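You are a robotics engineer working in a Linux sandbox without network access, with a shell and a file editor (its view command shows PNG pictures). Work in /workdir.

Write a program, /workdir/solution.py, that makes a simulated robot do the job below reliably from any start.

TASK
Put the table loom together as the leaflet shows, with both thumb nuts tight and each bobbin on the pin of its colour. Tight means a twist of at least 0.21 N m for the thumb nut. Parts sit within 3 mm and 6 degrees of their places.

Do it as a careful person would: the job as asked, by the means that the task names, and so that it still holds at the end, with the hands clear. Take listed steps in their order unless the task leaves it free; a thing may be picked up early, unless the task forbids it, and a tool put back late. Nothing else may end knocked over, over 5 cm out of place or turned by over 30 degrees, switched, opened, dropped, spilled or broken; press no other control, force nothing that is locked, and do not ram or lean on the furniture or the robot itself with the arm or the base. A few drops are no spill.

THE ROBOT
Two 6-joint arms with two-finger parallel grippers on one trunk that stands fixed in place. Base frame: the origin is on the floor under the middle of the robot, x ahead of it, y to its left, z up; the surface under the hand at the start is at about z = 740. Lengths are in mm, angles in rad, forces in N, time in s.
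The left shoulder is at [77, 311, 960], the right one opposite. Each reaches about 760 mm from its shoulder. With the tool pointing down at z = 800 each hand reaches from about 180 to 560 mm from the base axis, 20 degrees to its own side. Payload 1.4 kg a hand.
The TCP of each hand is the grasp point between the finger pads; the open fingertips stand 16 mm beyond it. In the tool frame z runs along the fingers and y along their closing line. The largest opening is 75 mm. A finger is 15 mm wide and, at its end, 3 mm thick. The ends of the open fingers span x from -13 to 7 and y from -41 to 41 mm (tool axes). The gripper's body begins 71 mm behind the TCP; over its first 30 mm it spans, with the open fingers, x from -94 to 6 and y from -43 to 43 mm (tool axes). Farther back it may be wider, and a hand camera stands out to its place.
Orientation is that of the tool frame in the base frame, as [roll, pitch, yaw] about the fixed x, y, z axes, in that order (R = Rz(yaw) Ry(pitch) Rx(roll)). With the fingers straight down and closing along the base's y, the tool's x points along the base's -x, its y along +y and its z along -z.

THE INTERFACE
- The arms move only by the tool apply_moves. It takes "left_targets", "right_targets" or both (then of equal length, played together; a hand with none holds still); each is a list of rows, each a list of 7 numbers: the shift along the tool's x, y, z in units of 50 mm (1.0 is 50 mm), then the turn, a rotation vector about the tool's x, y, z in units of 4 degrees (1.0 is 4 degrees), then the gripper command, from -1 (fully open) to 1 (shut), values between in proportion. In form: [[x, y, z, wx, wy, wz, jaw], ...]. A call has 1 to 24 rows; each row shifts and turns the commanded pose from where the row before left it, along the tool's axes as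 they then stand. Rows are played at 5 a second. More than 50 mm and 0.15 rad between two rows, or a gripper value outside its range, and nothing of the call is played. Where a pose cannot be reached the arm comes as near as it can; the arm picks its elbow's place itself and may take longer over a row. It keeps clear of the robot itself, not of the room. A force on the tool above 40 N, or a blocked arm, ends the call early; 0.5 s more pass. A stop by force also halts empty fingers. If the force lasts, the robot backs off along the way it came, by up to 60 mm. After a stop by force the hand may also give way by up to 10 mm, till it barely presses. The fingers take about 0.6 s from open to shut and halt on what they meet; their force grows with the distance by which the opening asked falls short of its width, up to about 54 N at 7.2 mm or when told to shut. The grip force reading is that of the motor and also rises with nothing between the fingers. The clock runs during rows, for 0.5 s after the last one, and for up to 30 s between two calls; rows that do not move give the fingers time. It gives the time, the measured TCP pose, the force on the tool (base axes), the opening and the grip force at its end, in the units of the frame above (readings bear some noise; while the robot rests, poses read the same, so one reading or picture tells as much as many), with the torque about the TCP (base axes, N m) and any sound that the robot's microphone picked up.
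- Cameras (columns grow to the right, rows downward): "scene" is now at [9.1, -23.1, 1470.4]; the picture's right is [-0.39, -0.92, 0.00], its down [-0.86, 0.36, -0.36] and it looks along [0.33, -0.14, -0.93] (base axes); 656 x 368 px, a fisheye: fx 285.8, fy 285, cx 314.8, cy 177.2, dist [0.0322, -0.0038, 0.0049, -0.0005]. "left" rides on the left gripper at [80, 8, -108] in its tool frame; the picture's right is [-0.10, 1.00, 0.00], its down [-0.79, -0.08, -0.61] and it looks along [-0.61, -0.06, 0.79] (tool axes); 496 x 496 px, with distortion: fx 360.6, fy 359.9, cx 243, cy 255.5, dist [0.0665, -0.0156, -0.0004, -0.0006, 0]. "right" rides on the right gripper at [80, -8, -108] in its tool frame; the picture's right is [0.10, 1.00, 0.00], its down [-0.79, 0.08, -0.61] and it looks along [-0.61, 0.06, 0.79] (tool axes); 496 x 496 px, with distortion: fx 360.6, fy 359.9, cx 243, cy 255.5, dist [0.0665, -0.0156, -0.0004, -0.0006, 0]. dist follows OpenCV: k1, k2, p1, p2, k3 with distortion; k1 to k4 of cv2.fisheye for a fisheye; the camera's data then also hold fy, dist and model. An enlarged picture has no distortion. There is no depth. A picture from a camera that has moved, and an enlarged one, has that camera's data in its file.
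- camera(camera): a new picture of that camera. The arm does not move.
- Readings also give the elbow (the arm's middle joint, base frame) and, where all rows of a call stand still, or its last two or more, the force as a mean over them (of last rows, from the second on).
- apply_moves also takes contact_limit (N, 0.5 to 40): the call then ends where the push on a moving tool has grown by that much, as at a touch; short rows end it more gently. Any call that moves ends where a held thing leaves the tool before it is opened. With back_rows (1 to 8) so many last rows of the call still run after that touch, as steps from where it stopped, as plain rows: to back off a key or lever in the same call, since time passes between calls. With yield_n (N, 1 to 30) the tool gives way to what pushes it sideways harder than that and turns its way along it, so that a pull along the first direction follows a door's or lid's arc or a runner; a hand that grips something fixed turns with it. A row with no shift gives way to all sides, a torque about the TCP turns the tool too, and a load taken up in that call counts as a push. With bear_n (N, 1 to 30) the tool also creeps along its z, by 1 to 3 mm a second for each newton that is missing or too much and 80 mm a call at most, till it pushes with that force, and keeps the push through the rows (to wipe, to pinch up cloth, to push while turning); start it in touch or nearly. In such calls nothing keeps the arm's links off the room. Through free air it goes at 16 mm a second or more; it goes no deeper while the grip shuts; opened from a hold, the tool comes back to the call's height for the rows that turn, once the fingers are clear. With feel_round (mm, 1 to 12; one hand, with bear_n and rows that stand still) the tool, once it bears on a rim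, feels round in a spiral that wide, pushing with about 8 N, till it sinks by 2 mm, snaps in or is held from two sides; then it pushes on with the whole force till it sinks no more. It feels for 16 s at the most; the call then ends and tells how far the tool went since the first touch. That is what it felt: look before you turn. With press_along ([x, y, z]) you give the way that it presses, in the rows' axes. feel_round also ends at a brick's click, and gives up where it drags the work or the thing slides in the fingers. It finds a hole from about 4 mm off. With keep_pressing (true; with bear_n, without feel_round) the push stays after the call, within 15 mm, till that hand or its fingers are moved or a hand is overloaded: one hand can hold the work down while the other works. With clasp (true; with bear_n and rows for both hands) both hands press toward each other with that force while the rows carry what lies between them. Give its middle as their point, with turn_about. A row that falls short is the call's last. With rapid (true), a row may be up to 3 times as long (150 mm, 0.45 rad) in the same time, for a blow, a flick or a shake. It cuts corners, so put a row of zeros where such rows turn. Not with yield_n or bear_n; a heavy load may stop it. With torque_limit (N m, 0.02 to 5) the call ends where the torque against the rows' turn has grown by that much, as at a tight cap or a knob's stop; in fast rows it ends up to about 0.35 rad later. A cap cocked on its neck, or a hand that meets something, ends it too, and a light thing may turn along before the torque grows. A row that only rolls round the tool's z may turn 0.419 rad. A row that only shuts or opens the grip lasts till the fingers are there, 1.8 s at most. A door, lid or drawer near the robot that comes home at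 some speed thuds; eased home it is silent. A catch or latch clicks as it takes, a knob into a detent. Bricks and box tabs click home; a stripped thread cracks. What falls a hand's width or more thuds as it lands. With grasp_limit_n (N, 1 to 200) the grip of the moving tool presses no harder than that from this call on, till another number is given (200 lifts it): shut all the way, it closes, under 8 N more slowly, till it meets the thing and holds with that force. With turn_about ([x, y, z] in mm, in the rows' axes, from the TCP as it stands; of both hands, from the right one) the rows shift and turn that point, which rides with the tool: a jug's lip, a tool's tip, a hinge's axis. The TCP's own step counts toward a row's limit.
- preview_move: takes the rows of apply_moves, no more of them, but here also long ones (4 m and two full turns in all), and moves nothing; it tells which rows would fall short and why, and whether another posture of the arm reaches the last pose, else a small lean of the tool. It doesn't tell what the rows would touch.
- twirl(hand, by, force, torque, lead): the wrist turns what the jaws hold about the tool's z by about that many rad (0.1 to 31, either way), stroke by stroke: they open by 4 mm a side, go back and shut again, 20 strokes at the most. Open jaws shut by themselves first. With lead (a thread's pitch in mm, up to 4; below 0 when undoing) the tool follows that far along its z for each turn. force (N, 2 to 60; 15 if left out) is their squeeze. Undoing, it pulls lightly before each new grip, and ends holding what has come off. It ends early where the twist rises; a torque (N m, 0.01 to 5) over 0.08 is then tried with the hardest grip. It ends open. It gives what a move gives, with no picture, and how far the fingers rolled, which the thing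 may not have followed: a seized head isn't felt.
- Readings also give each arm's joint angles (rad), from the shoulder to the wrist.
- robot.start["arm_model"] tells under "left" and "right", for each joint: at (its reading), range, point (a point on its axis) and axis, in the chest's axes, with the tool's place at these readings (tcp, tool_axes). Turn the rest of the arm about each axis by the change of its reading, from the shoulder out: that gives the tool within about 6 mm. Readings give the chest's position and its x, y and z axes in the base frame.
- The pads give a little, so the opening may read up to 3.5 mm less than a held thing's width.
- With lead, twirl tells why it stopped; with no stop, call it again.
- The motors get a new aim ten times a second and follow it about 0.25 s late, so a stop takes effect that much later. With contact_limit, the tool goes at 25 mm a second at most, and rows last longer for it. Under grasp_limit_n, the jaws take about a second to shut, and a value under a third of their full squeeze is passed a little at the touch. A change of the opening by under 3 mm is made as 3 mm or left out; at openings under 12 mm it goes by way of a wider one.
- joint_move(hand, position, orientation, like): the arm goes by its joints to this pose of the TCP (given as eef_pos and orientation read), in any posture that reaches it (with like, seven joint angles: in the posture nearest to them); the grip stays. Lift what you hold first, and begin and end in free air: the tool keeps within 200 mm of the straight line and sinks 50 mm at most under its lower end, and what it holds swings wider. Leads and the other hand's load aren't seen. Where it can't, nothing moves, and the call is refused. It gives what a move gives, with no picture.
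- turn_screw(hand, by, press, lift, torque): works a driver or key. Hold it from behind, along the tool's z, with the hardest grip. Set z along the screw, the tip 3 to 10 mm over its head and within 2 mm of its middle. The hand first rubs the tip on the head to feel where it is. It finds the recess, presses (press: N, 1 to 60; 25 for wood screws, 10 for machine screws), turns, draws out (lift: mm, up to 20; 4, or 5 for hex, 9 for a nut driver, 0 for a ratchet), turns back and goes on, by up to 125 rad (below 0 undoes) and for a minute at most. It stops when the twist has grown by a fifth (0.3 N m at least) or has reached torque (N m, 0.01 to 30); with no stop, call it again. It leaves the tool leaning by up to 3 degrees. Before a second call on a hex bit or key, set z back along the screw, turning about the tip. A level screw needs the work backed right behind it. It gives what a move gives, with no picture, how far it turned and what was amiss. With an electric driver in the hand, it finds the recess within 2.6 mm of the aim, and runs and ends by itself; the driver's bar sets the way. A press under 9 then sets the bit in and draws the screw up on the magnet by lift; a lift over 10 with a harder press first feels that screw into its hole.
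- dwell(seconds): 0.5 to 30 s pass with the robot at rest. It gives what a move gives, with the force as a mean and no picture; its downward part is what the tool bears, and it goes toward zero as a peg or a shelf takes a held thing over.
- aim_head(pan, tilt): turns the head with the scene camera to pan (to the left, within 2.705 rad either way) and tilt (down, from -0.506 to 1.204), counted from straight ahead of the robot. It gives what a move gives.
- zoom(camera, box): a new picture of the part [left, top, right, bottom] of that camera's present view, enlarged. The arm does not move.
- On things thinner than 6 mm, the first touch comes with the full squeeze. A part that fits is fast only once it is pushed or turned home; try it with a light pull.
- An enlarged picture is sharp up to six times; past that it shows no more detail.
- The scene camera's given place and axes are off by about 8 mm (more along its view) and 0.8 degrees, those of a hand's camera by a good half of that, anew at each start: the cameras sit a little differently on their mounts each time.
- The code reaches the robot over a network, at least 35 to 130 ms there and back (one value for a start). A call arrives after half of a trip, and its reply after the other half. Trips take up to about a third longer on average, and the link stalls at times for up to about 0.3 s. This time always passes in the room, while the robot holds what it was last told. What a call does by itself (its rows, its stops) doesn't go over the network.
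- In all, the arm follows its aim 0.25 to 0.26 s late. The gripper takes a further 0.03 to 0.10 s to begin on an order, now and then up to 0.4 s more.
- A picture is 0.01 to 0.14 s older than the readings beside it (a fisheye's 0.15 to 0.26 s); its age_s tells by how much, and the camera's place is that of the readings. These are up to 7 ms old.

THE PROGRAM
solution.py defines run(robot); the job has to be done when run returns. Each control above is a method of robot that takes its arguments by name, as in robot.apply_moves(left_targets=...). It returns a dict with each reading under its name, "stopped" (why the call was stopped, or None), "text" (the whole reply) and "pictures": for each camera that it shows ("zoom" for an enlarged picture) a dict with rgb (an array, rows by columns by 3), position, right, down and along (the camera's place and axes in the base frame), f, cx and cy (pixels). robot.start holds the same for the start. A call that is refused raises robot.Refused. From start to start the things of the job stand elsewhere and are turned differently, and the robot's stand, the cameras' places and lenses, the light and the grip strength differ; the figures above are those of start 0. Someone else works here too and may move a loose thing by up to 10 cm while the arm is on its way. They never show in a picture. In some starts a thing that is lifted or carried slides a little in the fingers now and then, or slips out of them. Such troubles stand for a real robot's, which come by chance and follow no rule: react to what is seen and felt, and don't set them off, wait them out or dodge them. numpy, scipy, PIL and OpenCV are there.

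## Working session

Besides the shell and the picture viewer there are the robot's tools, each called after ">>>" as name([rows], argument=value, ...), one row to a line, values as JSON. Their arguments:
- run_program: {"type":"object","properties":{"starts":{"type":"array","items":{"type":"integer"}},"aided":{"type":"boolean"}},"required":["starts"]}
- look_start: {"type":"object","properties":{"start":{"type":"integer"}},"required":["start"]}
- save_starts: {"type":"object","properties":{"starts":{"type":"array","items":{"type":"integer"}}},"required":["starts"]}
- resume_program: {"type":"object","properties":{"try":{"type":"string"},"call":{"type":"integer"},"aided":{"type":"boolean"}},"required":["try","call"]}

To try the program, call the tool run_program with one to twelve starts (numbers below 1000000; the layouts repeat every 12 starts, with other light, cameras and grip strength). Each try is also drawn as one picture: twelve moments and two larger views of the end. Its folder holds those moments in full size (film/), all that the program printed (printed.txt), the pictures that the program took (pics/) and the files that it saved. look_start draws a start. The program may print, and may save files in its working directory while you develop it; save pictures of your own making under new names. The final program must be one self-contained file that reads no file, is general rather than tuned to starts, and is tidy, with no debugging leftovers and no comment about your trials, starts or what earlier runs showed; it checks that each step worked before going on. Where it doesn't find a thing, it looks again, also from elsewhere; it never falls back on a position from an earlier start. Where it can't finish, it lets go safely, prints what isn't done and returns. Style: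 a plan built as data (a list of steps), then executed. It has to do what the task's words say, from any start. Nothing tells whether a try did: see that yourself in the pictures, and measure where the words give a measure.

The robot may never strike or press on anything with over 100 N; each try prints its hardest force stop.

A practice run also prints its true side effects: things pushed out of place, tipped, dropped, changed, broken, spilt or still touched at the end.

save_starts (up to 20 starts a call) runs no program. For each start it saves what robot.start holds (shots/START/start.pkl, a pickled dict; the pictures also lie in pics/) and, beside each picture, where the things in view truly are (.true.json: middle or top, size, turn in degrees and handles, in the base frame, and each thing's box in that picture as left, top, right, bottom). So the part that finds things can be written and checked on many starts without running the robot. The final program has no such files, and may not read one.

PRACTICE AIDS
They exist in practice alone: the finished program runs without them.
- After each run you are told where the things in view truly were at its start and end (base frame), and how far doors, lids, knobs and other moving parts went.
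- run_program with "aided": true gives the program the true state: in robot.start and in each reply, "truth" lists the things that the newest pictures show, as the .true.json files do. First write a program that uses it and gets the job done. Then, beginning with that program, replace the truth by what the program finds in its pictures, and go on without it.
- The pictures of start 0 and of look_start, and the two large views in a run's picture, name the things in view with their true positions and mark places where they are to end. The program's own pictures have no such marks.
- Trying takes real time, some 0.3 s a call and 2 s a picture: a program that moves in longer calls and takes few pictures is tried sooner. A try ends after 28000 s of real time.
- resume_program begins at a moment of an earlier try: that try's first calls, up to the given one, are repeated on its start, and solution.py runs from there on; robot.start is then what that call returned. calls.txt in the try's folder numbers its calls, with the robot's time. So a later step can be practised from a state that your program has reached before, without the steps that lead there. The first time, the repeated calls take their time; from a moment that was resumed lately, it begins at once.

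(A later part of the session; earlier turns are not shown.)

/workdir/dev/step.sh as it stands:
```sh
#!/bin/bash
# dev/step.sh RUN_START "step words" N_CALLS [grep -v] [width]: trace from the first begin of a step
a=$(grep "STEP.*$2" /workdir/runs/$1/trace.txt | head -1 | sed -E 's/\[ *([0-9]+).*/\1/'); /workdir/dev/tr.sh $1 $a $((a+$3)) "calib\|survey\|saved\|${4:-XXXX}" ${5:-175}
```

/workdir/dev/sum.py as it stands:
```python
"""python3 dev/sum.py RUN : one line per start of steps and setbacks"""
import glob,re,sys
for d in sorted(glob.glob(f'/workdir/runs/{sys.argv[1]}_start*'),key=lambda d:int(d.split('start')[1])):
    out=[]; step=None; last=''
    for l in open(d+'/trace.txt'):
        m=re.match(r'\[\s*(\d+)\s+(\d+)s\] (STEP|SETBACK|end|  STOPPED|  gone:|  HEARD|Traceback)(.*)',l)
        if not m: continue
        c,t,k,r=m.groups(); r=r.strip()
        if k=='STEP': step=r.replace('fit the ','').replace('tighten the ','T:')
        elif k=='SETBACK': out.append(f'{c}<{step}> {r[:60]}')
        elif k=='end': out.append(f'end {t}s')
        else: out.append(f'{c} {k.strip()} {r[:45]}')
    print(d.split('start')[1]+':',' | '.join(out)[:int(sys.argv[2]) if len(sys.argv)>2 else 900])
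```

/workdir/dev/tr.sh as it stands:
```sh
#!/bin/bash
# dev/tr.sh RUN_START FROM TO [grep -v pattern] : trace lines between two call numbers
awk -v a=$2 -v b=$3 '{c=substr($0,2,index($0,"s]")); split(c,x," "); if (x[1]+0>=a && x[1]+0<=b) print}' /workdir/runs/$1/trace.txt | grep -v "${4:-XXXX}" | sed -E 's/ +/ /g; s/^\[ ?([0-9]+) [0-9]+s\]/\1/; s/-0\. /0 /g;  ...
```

>>> run_program(starts=[60,61,62,63,64,65,66,67,68,69,70,71], aided=true)

```text
start 60: the program ran to its end; ended at 1408 s after 920 calls; force stops 0; side effects: none; picture: runs/032_start60/film.png
truly, at the start (base frame, mm): loom side middle [560.0, 295.0, 797.0], turned -90.0 degrees; top rail middle [560.0, 195.0, 750.0], turned -90.0 degrees; loom side middle [560.0, 245.0, 797.0], turned -90.0 degrees; top rail middle [560.0, 145.0, 750.0], turned -90.0 degrees; kilim roller middle [585.0, -322.0, 760.0], turned -91.0 degrees; warp roller middle [648.0, -323.0, 760.0], turned -91.0 degrees; slatted heddle middle [560.0, 95.0, 803.0], turned 0.0 degrees; weaving comb middle [483.0, -411.0, 790.0], turned -1.0 degrees; red bobbin middle [519.0, -353.0, 766.0], turned -91.0 degrees; blue bobbin middle [521.0, -229.0, 766.0], turned -91.0 degrees; yellow bobbin middle [520.0, -291.0, 766.0], turned -91.0 degrees; thumb nut middle [458.0, -261.0, 751.0], turned 89.0 degrees; thumb nut middle [458.0, -326.0, 751.0], turned 89.0 degrees; red yarn tray middle [554.0, -322.0, 747.0], turned -91.0 degrees; yellow t-shirt middle [635.0, 434.0, 775.0], its own corners (two of the hem, then the upper outer ends) [[656.0, 344.0, 754.0], [669.0, 429.0, 742.0], [707.0, 504.0, 741.0], [545.0, 395.0, 744.0]], the middle of its top edge [594.0, 520.0, 744.0], 22% lying open; orange napkin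 middle [619.0, -567.0, 758.0], its own corners [[627.0, -548.0, 741.0], [721.0, -593.0, 741.0], [531.0, -557.0, 780.0], [483.0, -553.0, 741.0]], 22% lying open
truly, at the end (base frame, mm): loom side middle [610.0, 5.0, 801.0], turned -91.0 degrees; top rail middle [609.0, 5.0, 838.0], turned -91.0 degrees; loom side middle [610.0, -145.0, 801.0], turned -90.0 degrees; top rail middle [609.0, -145.0, 838.0], turned -90.0 degrees; kilim roller middle [550.0, -71.0, 818.0], turned -90.0 degrees; warp roller middle [669.0, -70.0, 818.0], turned -90.0 degrees; slatted heddle middle [609.0, -70.0, 807.0], turned -90.0 degrees; weaving comb middle [484.0, -134.0, 794.0], turned 90.0 degrees; red bobbin middle [485.0, 9.0, 784.0], turned -61.0 degrees; blue bobbin middle [485.0, -34.0, 784.0], turned -41.0 degrees; yellow bobbin middle [484.0, -76.0, 784.0], turned -71.0 degrees; thumb nut middle [610.0, -145.0, 851.0], turned 87.0 degrees; thumb nut middle [610.0, 5.0, 851.0], turned 86.0 degrees; red yarn tray middle [555.0, -322.0, 747.0], turned -91.0 degrees; red frame tray middle [560.0, 195.0, 747.0], turned -90.0 degrees; yellow t-shirt middle [635.0, 434.0, 775.0], its own corners (two of the hem, then the upper outer ends) [[656.0, 344.0, 754.0], [669.0, 429.0, 742.0], [707.0, 504.0, 741.0], [545.0, 395.0, 744.0]], the middle of its top edge [594.0, 520.0, 744.0], 22% lying open
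The loom is put together.

start 61: the program ran to its end; ended at 1306 s after 820 calls; force stops 0; side effects: none; picture: runs/032_start61/film.png
truly, at the start (base frame, mm): loom side middle [560.0, 295.0, 797.0], turned -90.0 degrees; top rail middle [560.0, 195.0, 750.0], turned -90.0 degrees; loom side middle [560.0, 245.0, 797.0], turned -90.0 degrees; top rail middle [560.0, 145.0, 750.0], turned -90.0 degrees; kilim roller middle [585.0, -340.0, 760.0], turned -91.0 degrees; warp roller middle [648.0, -342.0, 760.0], turned -91.0 degrees; slatted heddle middle [560.0, 95.0, 803.0], turned 0.0 degrees; weaving comb middle [483.0, -429.0, 790.0], turned -1.0 degrees; red bobbin middle [520.0, -371.0, 766.0], turned -91.0 degrees; blue bobbin middle [522.0, -247.0, 766.0], turned -91.0 degrees; yellow bobbin middle [508.0, -325.0, 766.0], turned -81.0 degrees; thumb nut middle [459.0, -278.0, 751.0], turned 89.0 degrees; thumb nut middle [458.0, -343.0, 751.0], turned 89.0 degrees; red yarn tray middle [554.0, -340.0, 747.0], turned -91.0 degrees; yellow t-shirt middle [635.0, 434.0, 775.0], its own corners (two of the hem, then the upper outer ends) [[656.0, 344.0, 754.0], [669.0, 429.0, 742.0], [707.0, 504.0, 741.0], [545.0, 395.0, 744.0]], the middle of its top edge [594.0, 520.0, 744.0], 22% lying open; orange napkin middle [619.0, -567.0, 758.0], its own corners [[627.0, -548.0, 741.0], [721.0, -593.0, 741.0], [531.0, -557.0, 780.0], [483.0, -553.0, 741.0]], 22% lying open
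truly, at the end (base frame, mm): loom side middle [610.0, 5.0, 801.0], turned -91.0 degrees; top rail middle [610.0, 6.0, 838.0], turned -90.0 degrees; loom side middle [610.0, -145.0, 801.0], turned -90.0 degrees; top rail middle [609.0, -145.0, 838.0], turned -90.0 degrees; kilim roller middle [550.0, -70.0, 818.0], turned -90.0 degrees; warp roller middle [670.0, -70.0, 818.0], turned -90.0 degrees; slatted heddle middle [610.0, -70.0, 807.0], turned -90.0 degrees; weaving comb middle [485.0, -133.0, 794.0], turned 90.0 degrees; red bobbin middle [485.0, 9.0, 784.0], turned -62.0 degrees; blue bobbin middle [484.0, -34.0, 784.0], turned -41.0 degrees; yellow bobbin middle [484.0, -75.0, 784.0], turned -21.0 degrees; thumb nut middle [610.0, -145.0, 851.0], turned -175.0 degrees; thumb nut middle [610.0, 5.0, 851.0], turned 86.0 degrees; red yarn tray middle [556.0, -340.0, 747.0], turned -91.0 degrees; red frame tray middle [560.0, 195.0, 747.0], turned -90.0 degrees; yellow t-shirt middle [635.0, 434.0, 775.0], its own corners (two of the hem, then the upper outer ends) [[656.0, 344.0, 754.0], [669.0, 429.0, 742.0], [707.0, 504.0, 741.0], [545.0, 395.0, 744.0]], the middle of its top edge [594.0, 520.0, 744.0], 22% lying open
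The loom is put together.

start 62: the program ran to its end; ended at 1450 s after 939 calls; force stops 0; side effects: none; picture: runs/032_start62/film.png
truly, at the start (base frame, mm): loom side middle [560.0, 295.0, 797.0], turned -90.0 degrees; top rail middle [560.0, 195.0, 750.0], turned -90.0 degrees; loom side middle [560.0, 245.0, 797.0], turned -90.0 degrees; top rail middle [560.0, 145.0, 750.0], turned -90.0 degrees; kilim roller middle [581.0, -336.0, 760.0], turned -88.0 degrees; warp roller middle [644.0, -334.0, 760.0], turned -88.0 degrees; slatted heddle middle [560.0, 95.0, 803.0], turned 0.0 degrees; weaving comb middle [482.0, -429.0, 790.0], turned 2.0 degrees; red bobbin middle [534.0, -390.0, 766.0], turned 97.0 degrees; blue bobbin middle [513.0, -246.0, 766.0], turned -88.0 degrees; yellow bobbin middle [524.0, -327.0, 766.0], turned 145.0 degrees; thumb nut middle [452.0, -280.0, 751.0], turned 92.0 degrees; thumb nut middle [454.0, -345.0, 751.0], turned 92.0 degrees; red yarn tray middle [550.0, -337.0, 747.0], turned -88.0 degrees; yellow t-shirt middle [635.0, 434.0, 775.0], its own corners (two of the hem, then the upper outer ends) [[656.0, 344.0, 754.0], [669.0, 429.0, 742.0], [707.0, 504.0, 741.0], [545.0, 395.0, 744.0]], the middle of its top edge [594.0, 520.0, 744.0], 22% lying open; red frame tray middle [560.0, 195.0, 747.0], turned -90.0 degrees
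truly, at the end (base frame, mm): loom side middle [610.0, 5.0, 801.0], turned -90.0 degrees; top rail middle [610.0, 5.0, 838.0], turned -90.0 degrees; loom side middle [609.0, -145.0, 801.0], turned -90.0 degrees; top rail middle [609.0, -145.0, 838.0], turned -89.0 degrees; kilim roller middle [550.0, -71.0, 818.0], turned -90.0 degrees; warp roller middle [670.0, -70.0, 818.0], turned -90.0 degrees; slatted heddle middle [610.0, -71.0, 807.0], turned -90.0 degrees; weaving comb middle [485.0, -134.0, 794.0], turned 90.0 degrees; red bobbin middle [485.0, 8.0, 784.0], turned 138.0 degrees; blue bobbin middle [484.0, -34.0, 784.0], turned -69.0 degrees; yellow bobbin middle [484.0, -76.0, 784.0], turned 167.0 degrees; thumb nut middle [609.0, -145.0, 851.0], turned 176.0 degrees; thumb nut middle [610.0, 5.0, 851.0], turned 95.0 degrees; red yarn tray middle [550.0, -337.0, 747.0], turned -88.0 degrees; red frame tray middle [560.0, 195.0, 747.0], turned -90.0 degrees; yellow t-shirt middle [635.0, 434.0, 775.0], its own corners (two of the hem, then the upper outer ends) [[656.0, 344.0, 754.0], [669.0, 429.0, 742.0], [707.0, 504.0, 741.0], [545.0, 395.0, 744.0]], the middle of its top edge [594.0, 520.0, 744.0], 22% lying open
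solution.py:495: RuntimeWarning: overflow encountered in multiply
  self.distances.append(np.uint8((5 * cv2.distanceTransform(blank, cv2.DIST_L2, 3) + 0.5).clip(0, 255)))
The loom is put together.

start 63: the program ran to its end; ended at 1338 s after 892 calls; force stops 0; side effects: none; picture: runs/032_start63/film.png
truly, at the start (base frame, mm): loom side middle [560.0, 395.0, 797.0], turned -90.0 degrees; top rail middle [560.0, 295.0, 750.0], turned -90.0 degrees; loom side middle [560.0, 345.0, 797.0], turned -90.0 degrees; top rail middle [560.0, 245.0, 750.0], turned -90.0 degrees; kilim roller middle [591.0, -235.0, 760.0], turned -90.0 degrees; warp roller middle [654.0, -235.0, 760.0], turned -90.0 degrees; slatted heddle middle [560.0, 195.0, 803.0], turned 0.0 degrees; weaving comb middle [490.0, -325.0, 790.0], turned 0.0 degrees; red bobbin middle [526.0, -267.0, 766.0], turned -90.0 degrees; blue bobbin middle [526.0, -143.0, 766.0], turned -90.0 degrees; yellow bobbin middle [541.0, -200.0, 766.0], turned 30.0 degrees; thumb nut middle [464.0, -175.0, 751.0], turned 90.0 degrees; thumb nut middle [464.0, -240.0, 751.0], turned 90.0 degrees; red frame tray middle [560.0, 295.0, 747.0], turned -90.0 degrees; loom board middle [585.0, 30.0, 766.0], turned -90.0 degrees; orange napkin middle [619.0, -467.0, 758.0], its own corners [[628.0, -448.0, 741.0], [721.0, -492.0, 741.0], [531.0, -457.0, 780.0], [483.0, -453.0, 741.0]], 22% lying open
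truly, at the end (base frame, mm): loom side middle [610.0, 105.0, 801.0], turned -90.0 degrees; top rail middle [611.0, 105.0, 838.0], turned -90.0 degrees; loom side middle [610.0, -45.0, 801.0], turned -90.0 degrees; top rail middle [610.0, -45.0, 838.0], turned -90.0 degrees; kilim roller middle [551.0, 30.0, 818.0], turned -90.0 degrees; warp roller middle [670.0, 30.0, 818.0], turned -90.0 degrees; slatted heddle middle [610.0, 30.0, 807.0], turned -90.0 degrees; weaving comb middle [485.0, -33.0, 794.0], turned 90.0 degrees; red bobbin middle [485.0, 108.0, 784.0], turned -61.0 degrees; blue bobbin middle [485.0, 66.0, 784.0], turned -119.0 degrees; yellow bobbin middle [484.0, 24.0, 784.0], turned 62.0 degrees; thumb nut middle [610.0, -45.0, 851.0], turned 152.0 degrees; thumb nut middle [610.0, 105.0, 851.0], turned 70.0 degrees; red frame tray middle [560.0, 295.0, 747.0], turned -90.0 degrees; red yarn tray middle [562.0, -236.0, 747.0], turned -90.0 degrees; orange napkin middle [619.0, -467.0, 758.0], its own corners [[628.0, -448.0, 741.0], [721.0, -492.0, 741.0], [531.0, -457.0, 780.0], [483.0, -453.0, 741.0]], 22% lying open
The loom is put together.

start 64: the program ran to its end; ended at 1438 s after 895 calls; force stops 0; side effects: none; picture: runs/032_start64/film.png
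truly, at the start (base frame, mm): loom side middle [560.0, 245.0, 797.0], turned -90.0 degrees; top rail middle [560.0, 145.0, 750.0], turned -90.0 degrees; loom side middle [560.0, 195.0, 797.0], turned -90.0 degrees; top rail middle [560.0, 95.0, 750.0], turned -90.0 degrees; kilim roller middle [587.0, -381.0, 760.0], turned -90.0 degrees; warp roller middle [650.0, -381.0, 760.0], turned -90.0 degrees; slatted heddle middle [560.0, 45.0, 803.0], turned 0.0 degrees; weaving comb middle [486.0, -471.0, 790.0], turned 0.0 degrees; red bobbin middle [540.0, -395.0, 766.0], turned -179.0 degrees; blue bobbin middle [523.0, -289.0, 766.0], turned -90.0 degrees; yellow bobbin middle [522.0, -351.0, 766.0], turned -90.0 degrees; thumb nut middle [461.0, -321.0, 751.0], turned 90.0 degrees; thumb nut middle [460.0, -386.0, 751.0], turned 90.0 degrees; red yarn tray middle [556.0, -381.0, 747.0], turned -90.0 degrees; yellow t-shirt middle [635.0, 384.0, 775.0], its own corners (two of the hem, then the upper outer ends) [[656.0, 294.0, 754.0], [669.0, 379.0, 742.0], [707.0, 454.0, 741.0], [545.0, 345.0, 744.0]], the middle of its top edge [594.0, 470.0, 744.0], 22% lying open
truly, at the end (base frame, mm): loom side middle [610.0, -45.0, 801.0], turned -90.0 degrees; top rail middle [610.0, -45.0, 838.0], turned -90.0 degrees; loom side middle [610.0, -195.0, 801.0], turned -90.0 degrees; top rail middle [610.0, -196.0, 838.0], turned -90.0 degrees; kilim roller middle [551.0, -120.0, 818.0], turned -90.0 degrees; warp roller middle [671.0, -120.0, 818.0], turned -90.0 degrees; slatted heddle middle [610.0, -120.0, 807.0], turned -90.0 degrees; weaving comb middle [485.0, -184.0, 794.0], turned 90.0 degrees; red bobbin middle [485.0, -42.0, 784.0], turned -168.0 degrees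; blue bobbin middle [485.0, -85.0, 784.0], turned -21.0 degrees; yellow bobbin middle [485.0, -126.0, 784.0], turned -30.0 degrees; thumb nut middle [610.0, -195.0, 851.0], turned 164.0 degrees; thumb nut middle [610.0, -45.0, 851.0], turned 83.0 degrees; red yarn tray middle [556.0, -381.0, 747.0], turned -90.0 degrees; yellow t-shirt middle [635.0, 384.0, 775.0], its own corners (two of the hem, then the upper outer ends) [[656.0, 294.0, 754.0], [669.0, 379.0, 742.0], [707.0, 454.0, 741.0], [545.0, 345.0, 744.0]], the middle of its top edge [594.0, 470.0, 744.0], 22% lying open; red frame tray middle [560.0, 145.0, 747.0], turned -90.0 degrees
The loom is put together.

start 65: the program ran to its end; ended at 351 s after 243 calls; force stops 0; side effects: none; picture: runs/032_start65/film.png
truly, at the start (base frame, mm): loom side middle [549.0, 237.0, 797.0], turned -86.0 degrees; top rail middle [555.0, 138.0, 750.0], turned -86.0 degrees; loom side middle [552.0, 188.0, 797.0], turned -86.0 degrees; top rail middle [558.0, 88.0, 750.0], turned -86.0 degrees; kilim roller middle [584.0, -376.0, 760.0], turned -87.0 degrees; warp roller middle [647.0, -373.0, 760.0], turned -87.0 degrees; slatted heddle middle [561.0, 38.0, 803.0], turned 4.0 degrees; weaving comb middle [487.0, -471.0, 790.0], turned 3.0 degrees; red bobbin middle [521.0, -411.0, 766.0], turned -87.0 degrees; blue bobbin middle [515.0, -287.0, 766.0], turned -87.0 degrees; yellow bobbin middle [518.0, -349.0, 766.0], turned -87.0 degrees; thumb nut middle [454.0, -322.0, 751.0], turned 93.0 degrees; thumb nut middle [457.0, -387.0, 751.0], turned 93.0 degrees; yellow t-shirt middle [635.0, 384.0, 775.0], its own corners (two of the hem, then the upper outer ends) [[656.0, 294.0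, 754.0], [669.0, 379.0, 742.0], [707.0, 454.0, 741.0], [545.0, 345.0, 744.0]], the middle of its top edge [594.0, 470.0, 744.0], 22% lying open; red yarn tray middle [553.0, -378.0, 747.0], turned -87.0 degrees
truly, at the end (base frame, mm): loom side middle [609.0, -45.0, 801.0], turned -90.0 degrees; top rail middle [555.0, 138.0, 750.0], turned -86.0 degrees; loom side middle [610.0, -195.0, 801.0], turned -90.0 degrees; top rail middle [558.0, 88.0, 750.0], turned -86.0 degrees; kilim roller middle [584.0, -376.0, 760.0], turned -87.0 degrees; warp roller middle [327.0, 94.0, 756.0], turned -30.0 degrees; slatted heddle middle [610.0, -120.0, 807.0], turned -90.0 degrees; weaving comb middle [487.0, -471.0, 790.0], turned 3.0 degrees; red bobbin middle [521.0, -411.0, 766.0], turned -87.0 degrees; blue bobbin middle [515.0, -287.0, 766.0], turned -87.0 degrees; yellow bobbin middle [518.0, -349.0, 766.0], turned -87.0 degrees; thumb nut middle [454.0, -322.0, 751.0], turned 93.0 degrees; thumb nut middle [457.0, -387.0, 751.0], turned 93.0 degrees; red yarn tray middle [553.0, -378.0, 747.0], turned -87.0 degrees; yellow t-shirt middle [635.0, 384.0, 775.0], its own corners (two of the hem, then the upper outer ends) [[656.0, 294.0, 754.0], [669.0, 379.0, 742.0], [707.0, 454.0, 741.0], [545.0, 345.0, 744.0]], the middle of its top edge [594.0, 470.0, 744.0], 22% lying open; red frame tray middle [555.0, 138.0, 747.0], turned -86.0 degrees
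Not done: fit the warp roller, fit the kilim roller, fit the right rail, fit the left rail, fit the right nut, tighten the right nut, fit the left nut, tighten the left nut, fit the yellow bobbin, fit the blue bobbin, fit the red bobbin, fit the comb, centre the warp roller, centre the kilim roller

start 66: the program ran to its end; ended at 1417 s after 903 calls; force stops 0; side effects: none; picture: runs/032_start66/film.png
truly, at the start (base frame, mm): loom side middle [560.0, 395.0, 797.0], turned -90.0 degrees; top rail middle [560.0, 295.0, 750.0], turned -90.0 degrees; loom side middle [560.0, 345.0, 797.0], turned -90.0 degrees; top rail middle [560.0, 245.0, 750.0], turned -90.0 degrees; kilim roller middle [580.0, -236.0, 760.0], turned -91.0 degrees; warp roller middle [643.0, -237.0, 760.0], turned -91.0 degrees; slatted heddle middle [560.0, 195.0, 803.0], turned 0.0 degrees; weaving comb middle [478.0, -324.0, 790.0], turned -1.0 degrees; red bobbin middle [515.0, -267.0, 766.0], turned -91.0 degrees; blue bobbin middle [517.0, -143.0, 766.0], turned -91.0 degrees; yellow bobbin middle [516.0, -205.0, 766.0], turned -91.0 degrees; thumb nut middle [454.0, -174.0, 751.0], turned 89.0 degrees; thumb nut middle [453.0, -239.0, 751.0], turned 89.0 degrees; orange napkin middle [619.0, -467.0, 758.0], its own corners [[627.0, -448.0, 741.0], [721.0, -493.0, 741.0], [531.0, -457.0, 780.0], [483.0, -453.0, 741.0]], 22% lying open; red yarn tray middle [549.0, -235.0, 747.0], turned -91.0 degrees; red frame tray middle [560.0, 295.0, 747.0], turned -90.0 degrees
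truly, at the end (base frame, mm): loom side middle [610.0, 105.0, 801.0], turned -90.0 degrees; top rail middle [611.0, 105.0, 838.0], turned -90.0 degrees; loom side middle [609.0, -45.0, 801.0], turned -90.0 degrees; top rail middle [609.0, -45.0, 838.0], turned -90.0 degrees; kilim roller middle [550.0, 31.0, 818.0], turned -90.0 degrees; warp roller middle [670.0, 30.0, 818.0], turned -90.0 degrees; slatted heddle middle [610.0, 30.0, 807.0], turned -90.0 degrees; weaving comb middle [485.0, -34.0, 794.0], turned 90.0 degrees; red bobbin middle [485.0, 108.0, 784.0], turned -65.0 degrees; blue bobbin middle [485.0, 67.0, 784.0], turned -81.0 degrees; yellow bobbin middle [484.0, 24.0, 784.0], turned -73.0 degrees; thumb nut middle [609.0, -45.0, 851.0], turned 146.0 degrees; thumb nut middle [610.0, 105.0, 851.0], turned 58.0 degrees; red frame tray middle [560.0, 295.0, 747.0], turned -90.0 degrees; red yarn tray middle [550.0, -235.0, 747.0], turned -91.0 degrees; orange napkin middle [619.0, -467.0, 758.0], its own corners [[627.0, -448.0, 741.0], [721.0, -493.0, 741.0], [531.0, -457.0, 780.0], [483.0, -453.0, 741.0]], 22% lying open
The loom is put together.

start 67: the program ran to its end; ended at 1379 s after 907 calls; force stops 0; side effects: none; picture: runs/032_start67/film.png
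truly, at the start (base frame, mm): loom side middle [560.0, 295.0, 797.0], turned -90.0 degrees; top rail middle [560.0, 195.0, 750.0], turned -90.0 degrees; loom side middle [560.0, 245.0, 797.0], turned -90.0 degrees; top rail middle [560.0, 145.0, 750.0], turned -90.0 degrees; kilim roller middle [598.0, -336.0, 760.0], turned -88.0 degrees; warp roller middle [661.0, -334.0, 760.0], turned -88.0 degrees; slatted heddle middle [560.0, 95.0, 803.0], turned 0.0 degrees; weaving comb middle [500.0, -429.0, 790.0], turned 2.0 degrees; red bobbin middle [523.0, -369.0, 766.0], turned -167.0 degrees; blue bobbin middle [530.0, -246.0, 766.0], turned -88.0 degrees; yellow bobbin middle [532.0, -308.0, 766.0], turned -88.0 degrees; thumb nut middle [469.0, -280.0, 751.0], turned 92.0 degrees; thumb nut middle [471.0, -345.0, 751.0], turned 92.0 degrees; yellow t-shirt middle [635.0, 434.0, 775.0], its own corners (two of the hem, then the upper outer ends) [[655.0, 345.0, 754.0], [669.0, 429.0, 742.0], [706.0, 504.0, 741.0], [545.0, 395.0, 744.0]], the middle of its top edge [593.0, 520.0, 744.0], 22% lying open; red yarn tray middle [567.0, -337.0, 747.0], turned -88.0 degrees; red frame tray middle [560.0, 195.0, 747.0], turned -90.0 degrees
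truly, at the end (base frame, mm): loom side middle [610.0, 5.0, 801.0], turned -90.0 degrees; top rail middle [611.0, 6.0, 838.0], turned -91.0 degrees; loom side middle [610.0, -145.0, 801.0], turned -90.0 degrees; top rail middle [610.0, -145.0, 838.0], turned -90.0 degrees; kilim roller middle [551.0, -70.0, 818.0], turned -90.0 degrees; warp roller middle [670.0, -70.0, 818.0], turned -90.0 degrees; slatted heddle middle [610.0, -70.0, 807.0], turned -90.0 degrees; weaving comb middle [485.0, -133.0, 794.0], turned 90.0 degrees; red bobbin middle [485.0, 8.0, 784.0], turned -138.0 degrees; blue bobbin middle [484.0, -34.0, 784.0], turned -68.0 degrees; yellow bobbin middle [484.0, -76.0, 784.0], turned -68.0 degrees; thumb nut middle [610.0, -145.0, 851.0], turned 175.0 degrees; thumb nut middle [610.0, 5.0, 851.0], turned 178.0 degrees; red yarn tray middle [568.0, -337.0, 747.0], turned -88.0 degrees; red frame tray middle [560.0, 195.0, 747.0], turned -90.0 degrees; yellow t-shirt middle [635.0, 434.0, 775.0], its own corners (two of the hem, then the upper outer ends) [[655.0, 345.0, 754.0], [669.0, 429.0, 742.0], [706.0, 504.0, 741.0], [545.0, 395.0, 744.0]], the middle of its top edge [593.0, 520.0, 744.0], 22% lying open
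The loom is put together.

start 68: the program ran to its end; ended at 1458 s after 932 calls; force stops 0; side effects: none; picture: runs/032_start68/film.png
truly, at the start (base frame, mm): loom side middle [560.0, 295.0, 797.0], turned -90.0 degrees; top rail middle [560.0, 195.0, 750.0], turned -90.0 degrees; loom side middle [560.0, 245.0, 797.0], turned -90.0 degrees; top rail middle [560.0, 145.0, 750.0], turned -90.0 degrees; kilim roller middle [596.0, -325.0, 760.0], turned -92.0 degrees; warp roller middle [659.0, -328.0, 760.0], turned -92.0 degrees; slatted heddle middle [560.0, 95.0, 803.0], turned 0.0 degrees; weaving comb middle [492.0, -411.0, 790.0], turned -2.0 degrees; red bobbin middle [530.0, -354.0, 766.0], turned -92.0 degrees; blue bobbin middle [535.0, -231.0, 766.0], turned -92.0 degrees; yellow bobbin middle [533.0, -292.0, 766.0], turned -92.0 degrees; thumb nut middle [472.0, -260.0, 751.0], turned 88.0 degrees; thumb nut middle [469.0, -325.0, 751.0], turned 88.0 degrees; red yarn tray middle [566.0, -324.0, 747.0], turned -92.0 degrees; yellow t-shirt middle [635.0, 434.0, 775.0], its own corners (two of the hem, then the upper outer ends) [[656.0, 344.0, 754.0], [669.0, 429.0, 742.0], [707.0, 504.0, 741.0], [545.0, 395.0, 744.0]], the middle of its top edge [594.0, 520.0, 744.0], 22% lying open; orange napkin middle [619.0, -567.0, 758.0], its own corners [[627.0, -548.0, 741.0], [721.0, -593.0, 741.0], [531.0, -557.0, 780.0], [483.0, -553.0, 741.0]], 22% lying open
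truly, at the end (base frame, mm): loom side middle [610.0, 5.0, 801.0], turned -90.0 degrees; top rail middle [611.0, 6.0, 838.0], turned -91.0 degrees; loom side middle [609.0, -145.0, 801.0], turned -90.0 degrees; top rail middle [609.0, -145.0, 838.0], turned -90.0 degrees; kilim roller middle [550.0, -70.0, 818.0], turned -90.0 degrees; warp roller middle [670.0, -70.0, 818.0], turned -90.0 degrees; slatted heddle middle [609.0, -69.0, 807.0], turned -90.0 degrees; weaving comb middle [485.0, -133.0, 794.0], turned 90.0 degrees; red bobbin middle [484.0, 9.0, 784.0], turned -53.0 degrees; blue bobbin middle [484.0, -34.0, 784.0], turned -40.0 degrees; yellow bobbin middle [484.0, -76.0, 784.0], turned -72.0 degrees; thumb nut middle [609.0, -145.0, 851.0], turned 168.0 degrees; thumb nut middle [610.0, 5.0, 851.0], turned 88.0 degrees; red yarn tray middle [567.0, -324.0, 747.0], turned -92.0 degrees; red frame tray middle [560.0, 195.0, 747.0], turned -90.0 degrees; yellow t-shirt middle [635.0, 434.0, 775.0], its own corners (two of the hem, then the upper outer ends) [[656.0, 344.0, 754.0], [669.0, 429.0, 742.0], [707.0, 504.0, 741.0], [545.0, 395.0, 744.0]], the middle of its top edge [594.0, 520.0, 744.0], 22% lying open
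The loom is put together.

start 69: the program ran to its end; ended at 1364 s after 889 calls; force stops 0; side effects: none; picture: runs/032_start69/film.png
truly, at the start (base frame, mm): loom side middle [560.0, 395.0, 797.0], turned -90.0 degrees; top rail middle [560.0, 295.0, 750.0], turned -90.0 degrees; loom side middle [560.0, 345.0, 797.0], turned -90.0 degrees; top rail middle [560.0, 245.0, 750.0], turned -90.0 degrees; kilim roller middle [591.0, -235.0, 760.0], turned -90.0 degrees; warp roller middle [654.0, -235.0, 760.0], turned -90.0 degrees; slatted heddle middle [560.0, 195.0, 803.0], turned 0.0 degrees; weaving comb middle [490.0, -325.0, 790.0], turned 0.0 degrees; red bobbin middle [526.0, -267.0, 766.0], turned -90.0 degrees; blue bobbin middle [526.0, -143.0, 766.0], turned -90.0 degrees; yellow bobbin middle [513.0, -210.0, 766.0], turned 85.0 degrees; thumb nut middle [464.0, -175.0, 751.0], turned 90.0 degrees; thumb nut middle [464.0, -240.0, 751.0], turned 90.0 degrees; orange napkin middle [619.0, -467.0, 758.0], its own corners [[628.0, -448.0, 741.0], [721.0, -492.0, 741.0], [531.0, -457.0, 780.0], [483.0, -453.0, 741.0]], 22% lying open; red yarn tray middle [560.0, -235.0, 747.0], turned -90.0 degrees
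truly, at the end (base frame, mm): loom side middle [611.0, 105.0, 801.0], turned -90.0 degrees; top rail middle [610.0, 106.0, 838.0], turned -90.0 degrees; loom side middle [610.0, -45.0, 801.0], turned -90.0 degrees; top rail middle [609.0, -45.0, 838.0], turned -90.0 degrees; kilim roller middle [551.0, 30.0, 818.0], turned -90.0 degrees; warp roller middle [670.0, 30.0, 818.0], turned -90.0 degrees; slatted heddle middle [610.0, 30.0, 807.0], turned -90.0 degrees; weaving comb middle [485.0, -33.0, 794.0], turned 90.0 degrees; red bobbin middle [485.0, 108.0, 784.0], turned -61.0 degrees; blue bobbin middle [485.0, 66.0, 784.0], turned -129.0 degrees; yellow bobbin middle [485.0, 24.0, 784.0], turned 135.0 degrees; thumb nut middle [610.0, -45.0, 851.0], turned 152.0 degrees; thumb nut middle [611.0, 105.0, 851.0], turned 47.0 degrees; red frame tray middle [560.0, 295.0, 747.0], turned -90.0 degrees; red yarn tray middle [561.0, -235.0, 747.0], turned -90.0 degrees; orange napkin middle [619.0, -467.0, 758.0], its own corners [[628.0, -448.0, 741.0], [721.0, -492.0, 741.0], [531.0, -457.0, 780.0], [483.0, -453.0, 741.0]], 22% lying open
The loom is put together.

start 70: the program ran to its end; ended at 1424 s after 895 calls; force stops 0; side effects: none; picture: runs/032_start70/film.png
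truly, at the start (base frame, mm): loom side middle [560.0, 345.0, 797.0], turned -90.0 degrees; top rail middle [560.0, 245.0, 750.0], turned -90.0 degrees; loom side middle [560.0, 295.0, 797.0], turned -90.0 degrees; top rail middle [560.0, 195.0, 750.0], turned -90.0 degrees; kilim roller middle [602.0, -291.0, 760.0], turned -91.0 degrees; warp roller middle [665.0, -292.0, 760.0], turned -91.0 degrees; slatted heddle middle [560.0, 145.0, 803.0], turned 0.0 degrees; weaving comb middle [499.0, -379.0, 790.0], turned -1.0 degrees; red bobbin middle [536.0, -322.0, 766.0], turned -91.0 degrees; blue bobbin middle [539.0, -198.0, 766.0], turned -91.0 degrees; yellow bobbin middle [538.0, -260.0, 766.0], turned -91.0 degrees; thumb nut middle [476.0, -229.0, 751.0], turned 89.0 degrees; thumb nut middle [475.0, -294.0, 751.0], turned 89.0 degrees; red yarn tray middle [571.0, -290.0, 747.0], turned -91.0 degrees; orange napkin middle [619.0, -517.0, 758.0], its own corners [[627.0, -498.0, 741.0], [721.0, -543.0, 741.0], [531.0, -507.0, 780.0], [483.0, -503.0, 741.0]], 22% lying open; yellow t-shirt middle [635.0, 484.0, 775.0], its own corners (two of the hem, then the upper outer ends) [[656.0, 394.0, 754.0], [669.0, 479.0, 742.0], [707.0, 554.0, 741.0], [545.0, 445.0, 744.0]], the middle of its top edge [594.0, 570.0, 744.0], 22% lying open
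truly, at the end (base frame, mm): loom side middle [611.0, 55.0, 801.0], turned -90.0 degrees; top rail middle [611.0, 55.0, 838.0], turned -90.0 degrees; loom side middle [611.0, -95.0, 801.0], turned -90.0 degrees; top rail middle [610.0, -96.0, 838.0], turned -90.0 degrees; kilim roller middle [551.0, -21.0, 818.0], turned -90.0 degrees; warp roller middle [671.0, -20.0, 818.0], turned -90.0 degrees; slatted heddle middle [611.0, -21.0, 807.0], turned -90.0 degrees; weaving comb middle [486.0, -85.0, 794.0], turned 90.0 degrees; red bobbin middle [485.0, 57.0, 784.0], turned -59.0 degrees; blue bobbin middle [485.0, 15.0, 784.0], turned -31.0 degrees; yellow bobbin middle [485.0, -27.0, 784.0], turned -59.0 degrees; thumb nut middle [611.0, -95.0, 851.0], turned 159.0 degrees; thumb nut middle [611.0, 55.0, 851.0], turned 92.0 degrees; red yarn tray middle [571.0, -290.0, 747.0], turned -91.0 degrees; red frame tray middle [560.0, 245.0, 747.0], turned -90.0 degrees; yellow t-shirt middle [635.0, 484.0, 775.0], its own corners (two of the hem, then the upper outer ends) [[656.0, 394.0, 754.0], [669.0, 479.0, 742.0], [707.0, 554.0, 741.0], [545.0, 445.0, 744.0]], the middle of its top edge [594.0, 570.0, 744.0], 22% lying open
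The loom is put together.

start 71: the program ran to its end; ended at 1469 s after 907 calls; force stops 0; side effects: none; picture: runs/032_start71/film.png
truly, at the start (base frame, mm): loom side middle [560.0, 295.0, 797.0], turned -90.0 degrees; top rail middle [560.0, 195.0, 750.0], turned -90.0 degrees; loom side middle [560.0, 245.0, 797.0], turned -90.0 degrees; top rail middle [560.0, 145.0, 750.0], turned -90.0 degrees; kilim roller middle [601.0, -331.0, 760.0], turned -90.0 degrees; warp roller middle [664.0, -331.0, 760.0], turned -90.0 degrees; slatted heddle middle [560.0, 95.0, 803.0], turned 0.0 degrees; weaving comb middle [500.0, -422.0, 790.0], turned 0.0 degrees; red bobbin middle [536.0, -363.0, 766.0], turned -90.0 degrees; blue bobbin middle [536.0, -239.0, 766.0], turned -90.0 degrees; yellow bobbin middle [536.0, -301.0, 766.0], turned -90.0 degrees; thumb nut middle [474.0, -272.0, 751.0], turned 90.0 degrees; thumb nut middle [474.0, -337.0, 751.0], turned 90.0 degrees; yellow t-shirt middle [635.0, 434.0, 775.0], its own corners (two of the hem, then the upper outer ends) [[656.0, 344.0, 754.0], [669.0, 429.0, 742.0], [707.0, 504.0, 741.0], [545.0, 395.0, 744.0]], the middle of its top edge [594.0, 520.0, 744.0], 22% lying open; red yarn tray middle [570.0, -331.0, 747.0], turned -90.0 degrees; red frame tray middle [560.0, 195.0, 747.0], turned -90.0 degrees
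truly, at the end (base frame, mm): loom side middle [610.0, 5.0, 801.0], turned -90.0 degrees; top rail middle [610.0, 5.0, 838.0], turned -90.0 degrees; loom side middle [610.0, -145.0, 801.0], turned -90.0 degrees; top rail middle [610.0, -145.0, 838.0], turned -90.0 degrees; kilim roller middle [550.0, -71.0, 818.0], turned -90.0 degrees; warp roller middle [670.0, -70.0, 818.0], turned -90.0 degrees; slatted heddle middle [610.0, -70.0, 807.0], turned -90.0 degrees; weaving comb middle [501.0, -421.0, 790.0], turned 0.0 degrees; red bobbin middle [485.0, 8.0, 784.0], turned -50.0 degrees; blue bobbin middle [484.0, -34.0, 784.0], turned -40.0 degrees; yellow bobbin middle [484.0, -76.0, 784.0], turned -70.0 degrees; thumb nut middle [610.0, -145.0, 851.0], turned 165.0 degrees; thumb nut middle [610.0, 5.0, 851.0], turned 176.0 degrees; red yarn tray middle [571.0, -331.0, 747.0], turned -90.0 degrees; red frame tray middle [560.0, 195.0, 747.0], turned -90.0 degrees; yellow t-shirt middle [635.0, 434.0, 775.0], its own corners (two of the hem, then the upper outer ends) [[656.0, 344.0, 754.0], [669.0, 429.0, 742.0], [707.0, 504.0, 741.0], [545.0, 395.0, 744.0]], the middle of its top edge [594.0, 520.0, 744.0], 22% lying open
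Not done: fit the comb, centre the warp roller, centre the kilim roller
```

```bash
cd /workdir; python3 dev/sum.py 032 200; dev/step.sh 032_start65 "fit the warp" 100 "lag\|drift" 220 | head -60
```

```text
60: 309<right nut> the nut is not seen | 318 gone: nut None [ 457.6 -260.8  743.5] | end 3512s
61: 236 gone: nut None [ 457.6 -341.9  743.6] | 236 gone: nut None [ 458.8 -277.   743.6] | end 3165s
62: 320<right nut> the nut is not seen | 331 gone: nut None [ 450.2 -278.7  743.5] | end 3500s
63: 4<None> -1.0026667 is not a number from -1 to 1 | 5<None> -1.0026667 is not a number from -1 to 1 | 244 gone: comb None [ 490.9 -324.3  743.6] | 244 gone: nut None [ 464.5 -175.1  743.5] | 244 gone: n
64: 665 gone: heddle None [ 608.3 -119.4  747.4] | end 3379s
65: 184 STOPPED right: right hand out of reach, approached as | 184<warp roller> right hand out of reach, approached as far as the arm can: r | 198 STOPPED right: right hand out of reach, approached as | 
66: 572<T:left nut> something is in the way | end 3173s
67: 765 STOPPED right: stopped in row 4 (right hand): the hel | 765<comb> stopped in row 4 (right hand): the held thing left the tool; | end 3271s
68: 238 gone: nut None [ 471.8 -258.7  743.5] | 238 gone: nut None [ 469.2 -323.9  743.5] | end 3347s
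69: end 3149s
70: 651<T:left nut> something is in the way | end 3294s
71: 49 STOPPED left: stopped in row 1 (left hand): the held  | 49<right side> stopped in row 1 (left hand): the held thing left the tool;  | 850<comb> the comb is not seen | 864<comb> the comb is not seen
154 p041 look right hand [ 0 -0.1 0 0 0 0 ] rest [ 0.9 777.7] grades 0.84
154 STEP fit the warp roller
154 direct inf
154 leg 12.1 right pick [ 638 -279 769.] lean 24 az 2 tiltY 24 spare 49 room 0.57 put [249 145 766.] lean 8 az 60 tiltY 8 spare 87 room 0.46 grip [-93 0 10.]
158 p042 look right hand [-0.3 -2 -0.8 -0.1 0.1 -0.1] rest [ 0.9 64.7] roller [ 0.1 -1.3 0 0 0 0.3] [ 0.9 142 ] grades 0.85 0.81
160 p043 look right hand [-0.2 -0.7 -0.2 0 0 0 ] rest [ 0.9 70.3] roller [ 0.1 0 0 0 0 0 ] [ 0.9 146 ] grades 0.79 0.82
160 at grip, off [ 1.3 -0.1 0.7 -0.2 -0.1 -0.2]
161 width 23.0 of 23.4
163 p044 look right hand [-0.1 0.5 -0.2 0 0 0 ] rest [ 0.9 83 ] roller [-0.1 0 0.1 0 -0.3 0 ] [ 0.9 89 ] grades 0.90 0.83
169 p045 look right hand [ 0.9 -1.6 0.6 -0.1 0 -0.1] rest [ 0.9 1310.4] roller [-0.6 -0.2 0.4 0 -0.2 0.2] [ 0.9 234 ] grades 0.81 0.86
173 p046 look right hand [-0.1 0 0 0 0 0 ] rest [ 0.9 1302.3] roller [ 0.3 -0.1 0.1 0 0.3 0.1] [ 0.9 229 ] grades 0.81 0.82
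173 over seat, off [-0.3 -0.9 1 0 0.2 -0.3] truth-est [-0.7 0.5 0.7] tilt 12
174 pressed, off [-1.1 -2.3 -1.8 -0.4 0.3 0 ] F [-0.5 0.2 0.3]
177 p047 look right hand [0 0.1 0.1 0 0 0 ] rest [ 0.9 1276.9] roller [ 0.1 0 -0.6 0 -0.3 0 ] [ 0.9 223 ] grades 0.81 0.84
177 seen, off [-1.3 -2.3 -1.1 -0.5 0.1 -0.1] truth-est [-0.7 0.9 0.8] tilt 12
182 p048 look right hand [ 0.6 0.3 0.2 0 0 0 ] rest [ 0.9 1199.5] roller [-3.5 -5.3 -0.5 -0.1 -0.1 -0.1] [ 0.9 281 ] grades 0.81 0.88
182 released, off [-3.5 -5.3 -0.5 -0.1 -0.1 -0.1] truth-est [-0.6 -0.1 0.2] tilt 3
182 direct 2.9
182 leg 2.9 right pick [246 140 765.] lean 8 az 59 tiltY -8 spare 81 room 0.67 put [ 663 -211 825.] lean 40 az 0 tiltY 40 spare 80 room 0.42 grip [92 0 10.]
184 STOPPED right: right hand out of reach, approached as far as the arm can: row 7 (row 7: the arm would meet the robot's body; short by 7.0 mm and 0.0 rad) F [-0.2 0.1 -0.7]
184 SETBACK right hand out of reach, approached as far as the arm can: row 7 (row 7: the arm would meet the robot's body; short by 7.0 mm and 0.0 rad)
196 p050 look left hand [0 0 0 0 0 0.] rest [ 0.9 758.4] grades 0.84
197 p051 look right hand [-0.5 -0.3 -0.7 0 0.2 0 ] rest [ 0.8 706.9] grades 0.81
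197 STEP fit the warp roller
197 direct 2.9
197 leg 2.9 right pick [246 140 765.] lean 8 az 59 tiltY -8 spare 81 room 0.67 put [ 662 -212 825.] lean 40 az 0 tiltY 40 spare 80 room 0.42 grip [92 0 10.]
198 STOPPED right: right hand out of reach, approached as far as the arm can: row 20 (row 20: the arm would meet the robot's body; short by 13.0 mm and 0.0 rad) F [-0.2 -0.4 1 ]
198 SETBACK right hand out of reach, approached as far as the arm can: row 20 (row 20: the arm would meet the robot's body; short by 13.0 mm and 0.0 rad)
210 p053 look left hand [-0.1 0 0 0 0 0 ] rest [ 0.9 756.2] grades 0.84
211 p054 look right hand [-0.2 -0.2 -0.4 0 0.1 0 ] rest [ 0.9 696.3] grades 0.83
211 STEP fit the warp roller
211 direct 2.9
211 leg 2.9 right pick [246 140 765.] lean 8 az 59 tiltY -8 spare 81 room 0.67 put [ 662 -212 825.] lean 40 az 0 tiltY 40 spare 80 room 0.42 grip [92 0 10.]
212 STOPPED right: right hand out of reach, approached as far as the arm can: row 20 (row 20: the arm would meet the robot's body; short by 15.0 mm and 0.017 rad) F [-0.7 -1.7 -0.1]
212 SETBACK right hand out of reach, approached as far as the arm can: row 20 (row 20: the arm would meet the robot's body; short by 15.0 mm and 0.017 rad)
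224 p056 look left hand [-0.1 0.1 0 0 0 0 ] rest [ 0.9 754.1] grades 0.86
225 p057 look right hand [-0.3 -0.6 -0.4 0 0.1 -0.1] rest [ 0.8 702 ] grades 0.81
225 STEP fit the warp roller
225 direct 2.9
225 leg 2.9 right pick [246 140 765.] lean 8 az 59 tiltY -8 spare 81 room 0.67 put [ 662 -212 825.] lean 40 az 0 tiltY 40 spare 80 room 0.42 grip [92 0 10.]
226 STOPPED right: right hand out of reach, approached as far as the arm can: row 20 (row 20: the arm would meet the robot's body; short by 14.0 mm and 0.0 rad) F [0.2 0.8 1.2]
226 SETBACK right hand out of reach, approached as far as the arm can: row 20 (row 20: the arm would meet the robot's body; short by 14.0 mm and 0.0 rad)
238 p059 look left hand [-0.1 0 0 0 0 0 ] rest [ 0.9 753.8] grades 0.85
239 p060 look right hand [0 -0.5 -0.2 -0.1 0 0 ] rest [ 0.9 691.3] grades 0.84
239 STEP fit the warp roller
239 direct 2.9
239 leg 2.9 right pick [246 140 765.] lean 8 az 59 tiltY -8 spare 81 room 0.67 put [ 662 -212 825.] lean 40 az 0 tiltY 40 spare 80 room 0.42 grip [92 0 10.]
240 STOPPED right: right hand out of reach, approached as far as the arm can: row 20 (row 20: the arm would meet the robot's body; short by 14.0 mm and 0.017 rad) F [0.6 1.2 0.1]
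240 SETBACK right hand out of reach, approached as far as the arm can: row 20 (row 20: the arm would meet the robot's body; short by 14.0 mm and 0.017 rad)
243 end; robot time 805 cpu 110 clock 350.6
```

```bash
cd /workdir && dev/step.sh 032_start71 "fit the comb" 130 "drift" 220 | head -70
```

```text
847 p213 look right hand [-0.1 -0.3 -0.5 -0.1 0.1 0 ] rest [ 0.7 605.4] grades 0.71
847 STEP fit the comb
847 direct 1.2
847 leg 1.2 right pick [ 494 -420 813.] lean 23 az 16 tiltY -0 spare 113 room 0.98 put [ 479 -131 818.] lean 23 az -30 tiltY -0 spare 98 room 0.82 grip [-1.9 -3.3 69.9]
849 lag [ 1.8 2.5 1.5 0.1 -0.2 0 ] bias [0 0 0 0 0 0.] trail [ 1 1 1 -1 1 1.]
850 p214 look right hand [ 0.1 0 0.4 0.1 -0.1 0 ] rest [ 0.8 145.2] comb [-0.3 -1.5 0 0 0 0.3] [ 0.4 140 ] grades 0.69 0.31
850 p215 look right hand [ 0.1 -0.2 0.5 0.1 -0.1 0 ] rest [ 0.8 141.9] comb [-1.5 -2 0.4 -0.2 0.6 -1.8] [ 0.5 141 ] grades 0.71 0.31
850 p216 look right hand [-0.2 0 0.2 0.1 -0.3 -0.1] rest [ 0.8 143.8] comb [-0.5 -1.4 0 0 0 0.2] [ 0.5 140 ] grades 0.71 0.35
850 SETBACK the comb is not seen
860 p218 look left hand [ 0 0 0.1 0 0 0 ] rest [ 0.8 569 ] grades 0.75 !nut 0.27/22
861 p219 look right hand [-0.1 0 -0.5 0 0.1 0.1] rest [ 0.7 613.5] grades 0.71
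861 STEP fit the comb
861 direct 1.2
861 leg 1.2 right pick [ 494 -420 813.] lean 23 az 16 tiltY -0 spare 113 room 0.98 put [ 479 -131 818.] lean 23 az -30 tiltY -0 spare 97 room 0.82 grip [-1.9 -3.3 69.9]
863 lag [ 0.5 1.4 1.3 -0.1 -0.1 -0.1] bias [0 0 0 0 0 0.] trail [ 1 1 1 -1 1 1.]
864 p220 look right hand [-0.2 0.1 -0.2 0 0 0 ] rest [ 0.8 148.1] comb [ 0.4 -1.4 0 0 0 -0.1] [ 0.5 140 ] grades 0.70 0.36
864 p221 look right hand [-0.1 -0.1 -0.1 0 0 0 ] rest [ 0.8 145 ] comb [-0.6 -2.1 0.6 -0.2 0.4 1.6] [ 0.5 141 ] grades 0.68 0.31
864 p222 look right hand [-0.4 0.2 -0.8 0.1 -0.1 0 ] rest [ 0.8 145.7] comb [-0.5 -1.5 0 0 0 -0.2] [ 0.5 141 ] grades 0.69 0.34
864 SETBACK the comb is not seen
874 p224 look left hand [ 0 0 0.1 0 0 0 ] rest [ 0.8 570.9] grades 0.75 !nut 0.27/22
875 p225 look right hand [ 0.2 -0.6 -0.4 -0.1 0 -0.1] rest [ 0.7 604.5] grades 0.65
875 STEP fit the comb
875 direct 1.2
875 leg 1.2 right pick [ 494 -420 813.] lean 23 az 16 tiltY -0 spare 113 room 0.98 put [ 479 -131 818.] lean 23 az -30 tiltY -0 spare 98 room 0.82 grip [-1.9 -3.3 69.9]
877 lag [ 1.8 1.5 0.8 0 -0.2 0 ] bias [0 0 0 0 0 0.] trail [ 1 1 1 -1 1 1.]
878 p226 look right hand [-0.1 -0.2 -0.1 0 0 0 ] rest [ 0.8 144.2] comb [ 0.5 -1.1 0 0 0 0.2] [ 0.5 138 ] grades 0.71 0.38
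878 p227 look right hand [ 0 -0.2 0 0 0 0 ] rest [ 0.8 144.2] comb [-0.9 -1.9 0.5 -0.4 0.6 -2.3] [ 0.5 142 ] grades 0.71 0.32
878 p228 look right hand [-0.5 -0.3 -0.5 0 -0.2 -0.1] rest [ 0.8 146 ] comb [-0.5 -1.4 0 0 0 0.4] [ 0.5 140 ] grades 0.73 0.34
878 SETBACK the comb is not seen
888 p230 look left hand [ 0 0 0.1 0 0 0 ] rest [ 0.8 572 ] grades 0.75
889 p231 look right hand [-0.1 -0.1 -0.3 0 0 0 ] rest [ 0.7 596.3] grades 0.70
889 STEP fit the comb
889 direct 1.2
889 leg 1.2 right pick [ 494 -420 813.] lean 23 az 16 tiltY -0 spare 113 room 0.98 put [ 479 -131 818.] lean 23 az -30 tiltY -0 spare 97 room 0.82 grip [-1.9 -3.3 69.9]
891 lag [ 1.7 1.2 0.6 0.3 -0.1 -0.1] bias [0 0 0 0 0 0.] trail [ 1 1 1 -1 1 1.]
892 p232 look right hand [-0.2 -0.1 -0.3 0 0 0 ] rest [ 0.8 144.7] comb [ 0.6 -1.1 0 0 0 0 ] [ 0.5 139 ] grades 0.70 0.33 !roller 0.38/17
892 p233 look right hand [-0.1 -0.2 -0.1 0 0 0 ] rest [ 0.8 145.5] comb [-0.5 -1.8 0.6 -0.3 0.4 0.3] [ 0.5 141 ] grades 0.70 0.29
892 p234 look right hand [-0.4 -0.2 -0.9 0.1 -0.1 0 ] rest [ 0.8 144.6] comb [-0.4 -1.4 0 0 0 0 ] [ 0.5 140 ] grades 0.69 0.31
892 SETBACK the comb is not seen
902 p236 look left hand [0 0 0 0 0 -0.] rest [ 0.8 570.1] grades 0.74 !nut 0.27/22
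903 p237 look right hand [ 0 -0.2 -0.3 0 0 0 ] rest [ 0.7 601.2] grades 0.70
903 STEP fit the comb
903 direct 1.2
903 leg 1.2 right pick [ 494 -420 813.] lean 23 az 16 tiltY -0 spare 113 room 0.98 put [ 479 -131 818.] lean 23 az -30 tiltY -0 spare 98 room 0.82 grip [-1.9 -3.3 69.9]
905 lag [ 1.7 1.9 1.9 -0.2 -0.2 0.1] bias [0 0 0 0 0 0.] trail [ 1 1 1 -1 1 1.]
906 p238 look right hand [-0.2 0.1 -0.4 0 0 0 ] rest [ 0.8 145.2] comb [ 0.2 -1.4 0 0 0 -0.2] [ 0.5 141 ] grades 0.72 0.34
906 p239 look right hand [-0.2 0 -0.3 0 0 0 ] rest [ 0.8 146 ] comb [-0.8 -2 0.6 -0.2 0.4 -1.3] [ 0.4 141 ] grades 0.72 0.26
906 p240 look right hand [-0.6 0.2 -0.8 0 -0.1 0 ] rest [ 0.8 143.6] comb [-0.5 -1.4 0 0 0 -0.1] [ 0.5 140 ] grades 0.69 0.36
906 SETBACK the comb is not seen
907 end; robot time 2831 cpu 334 clock 1468.7
```

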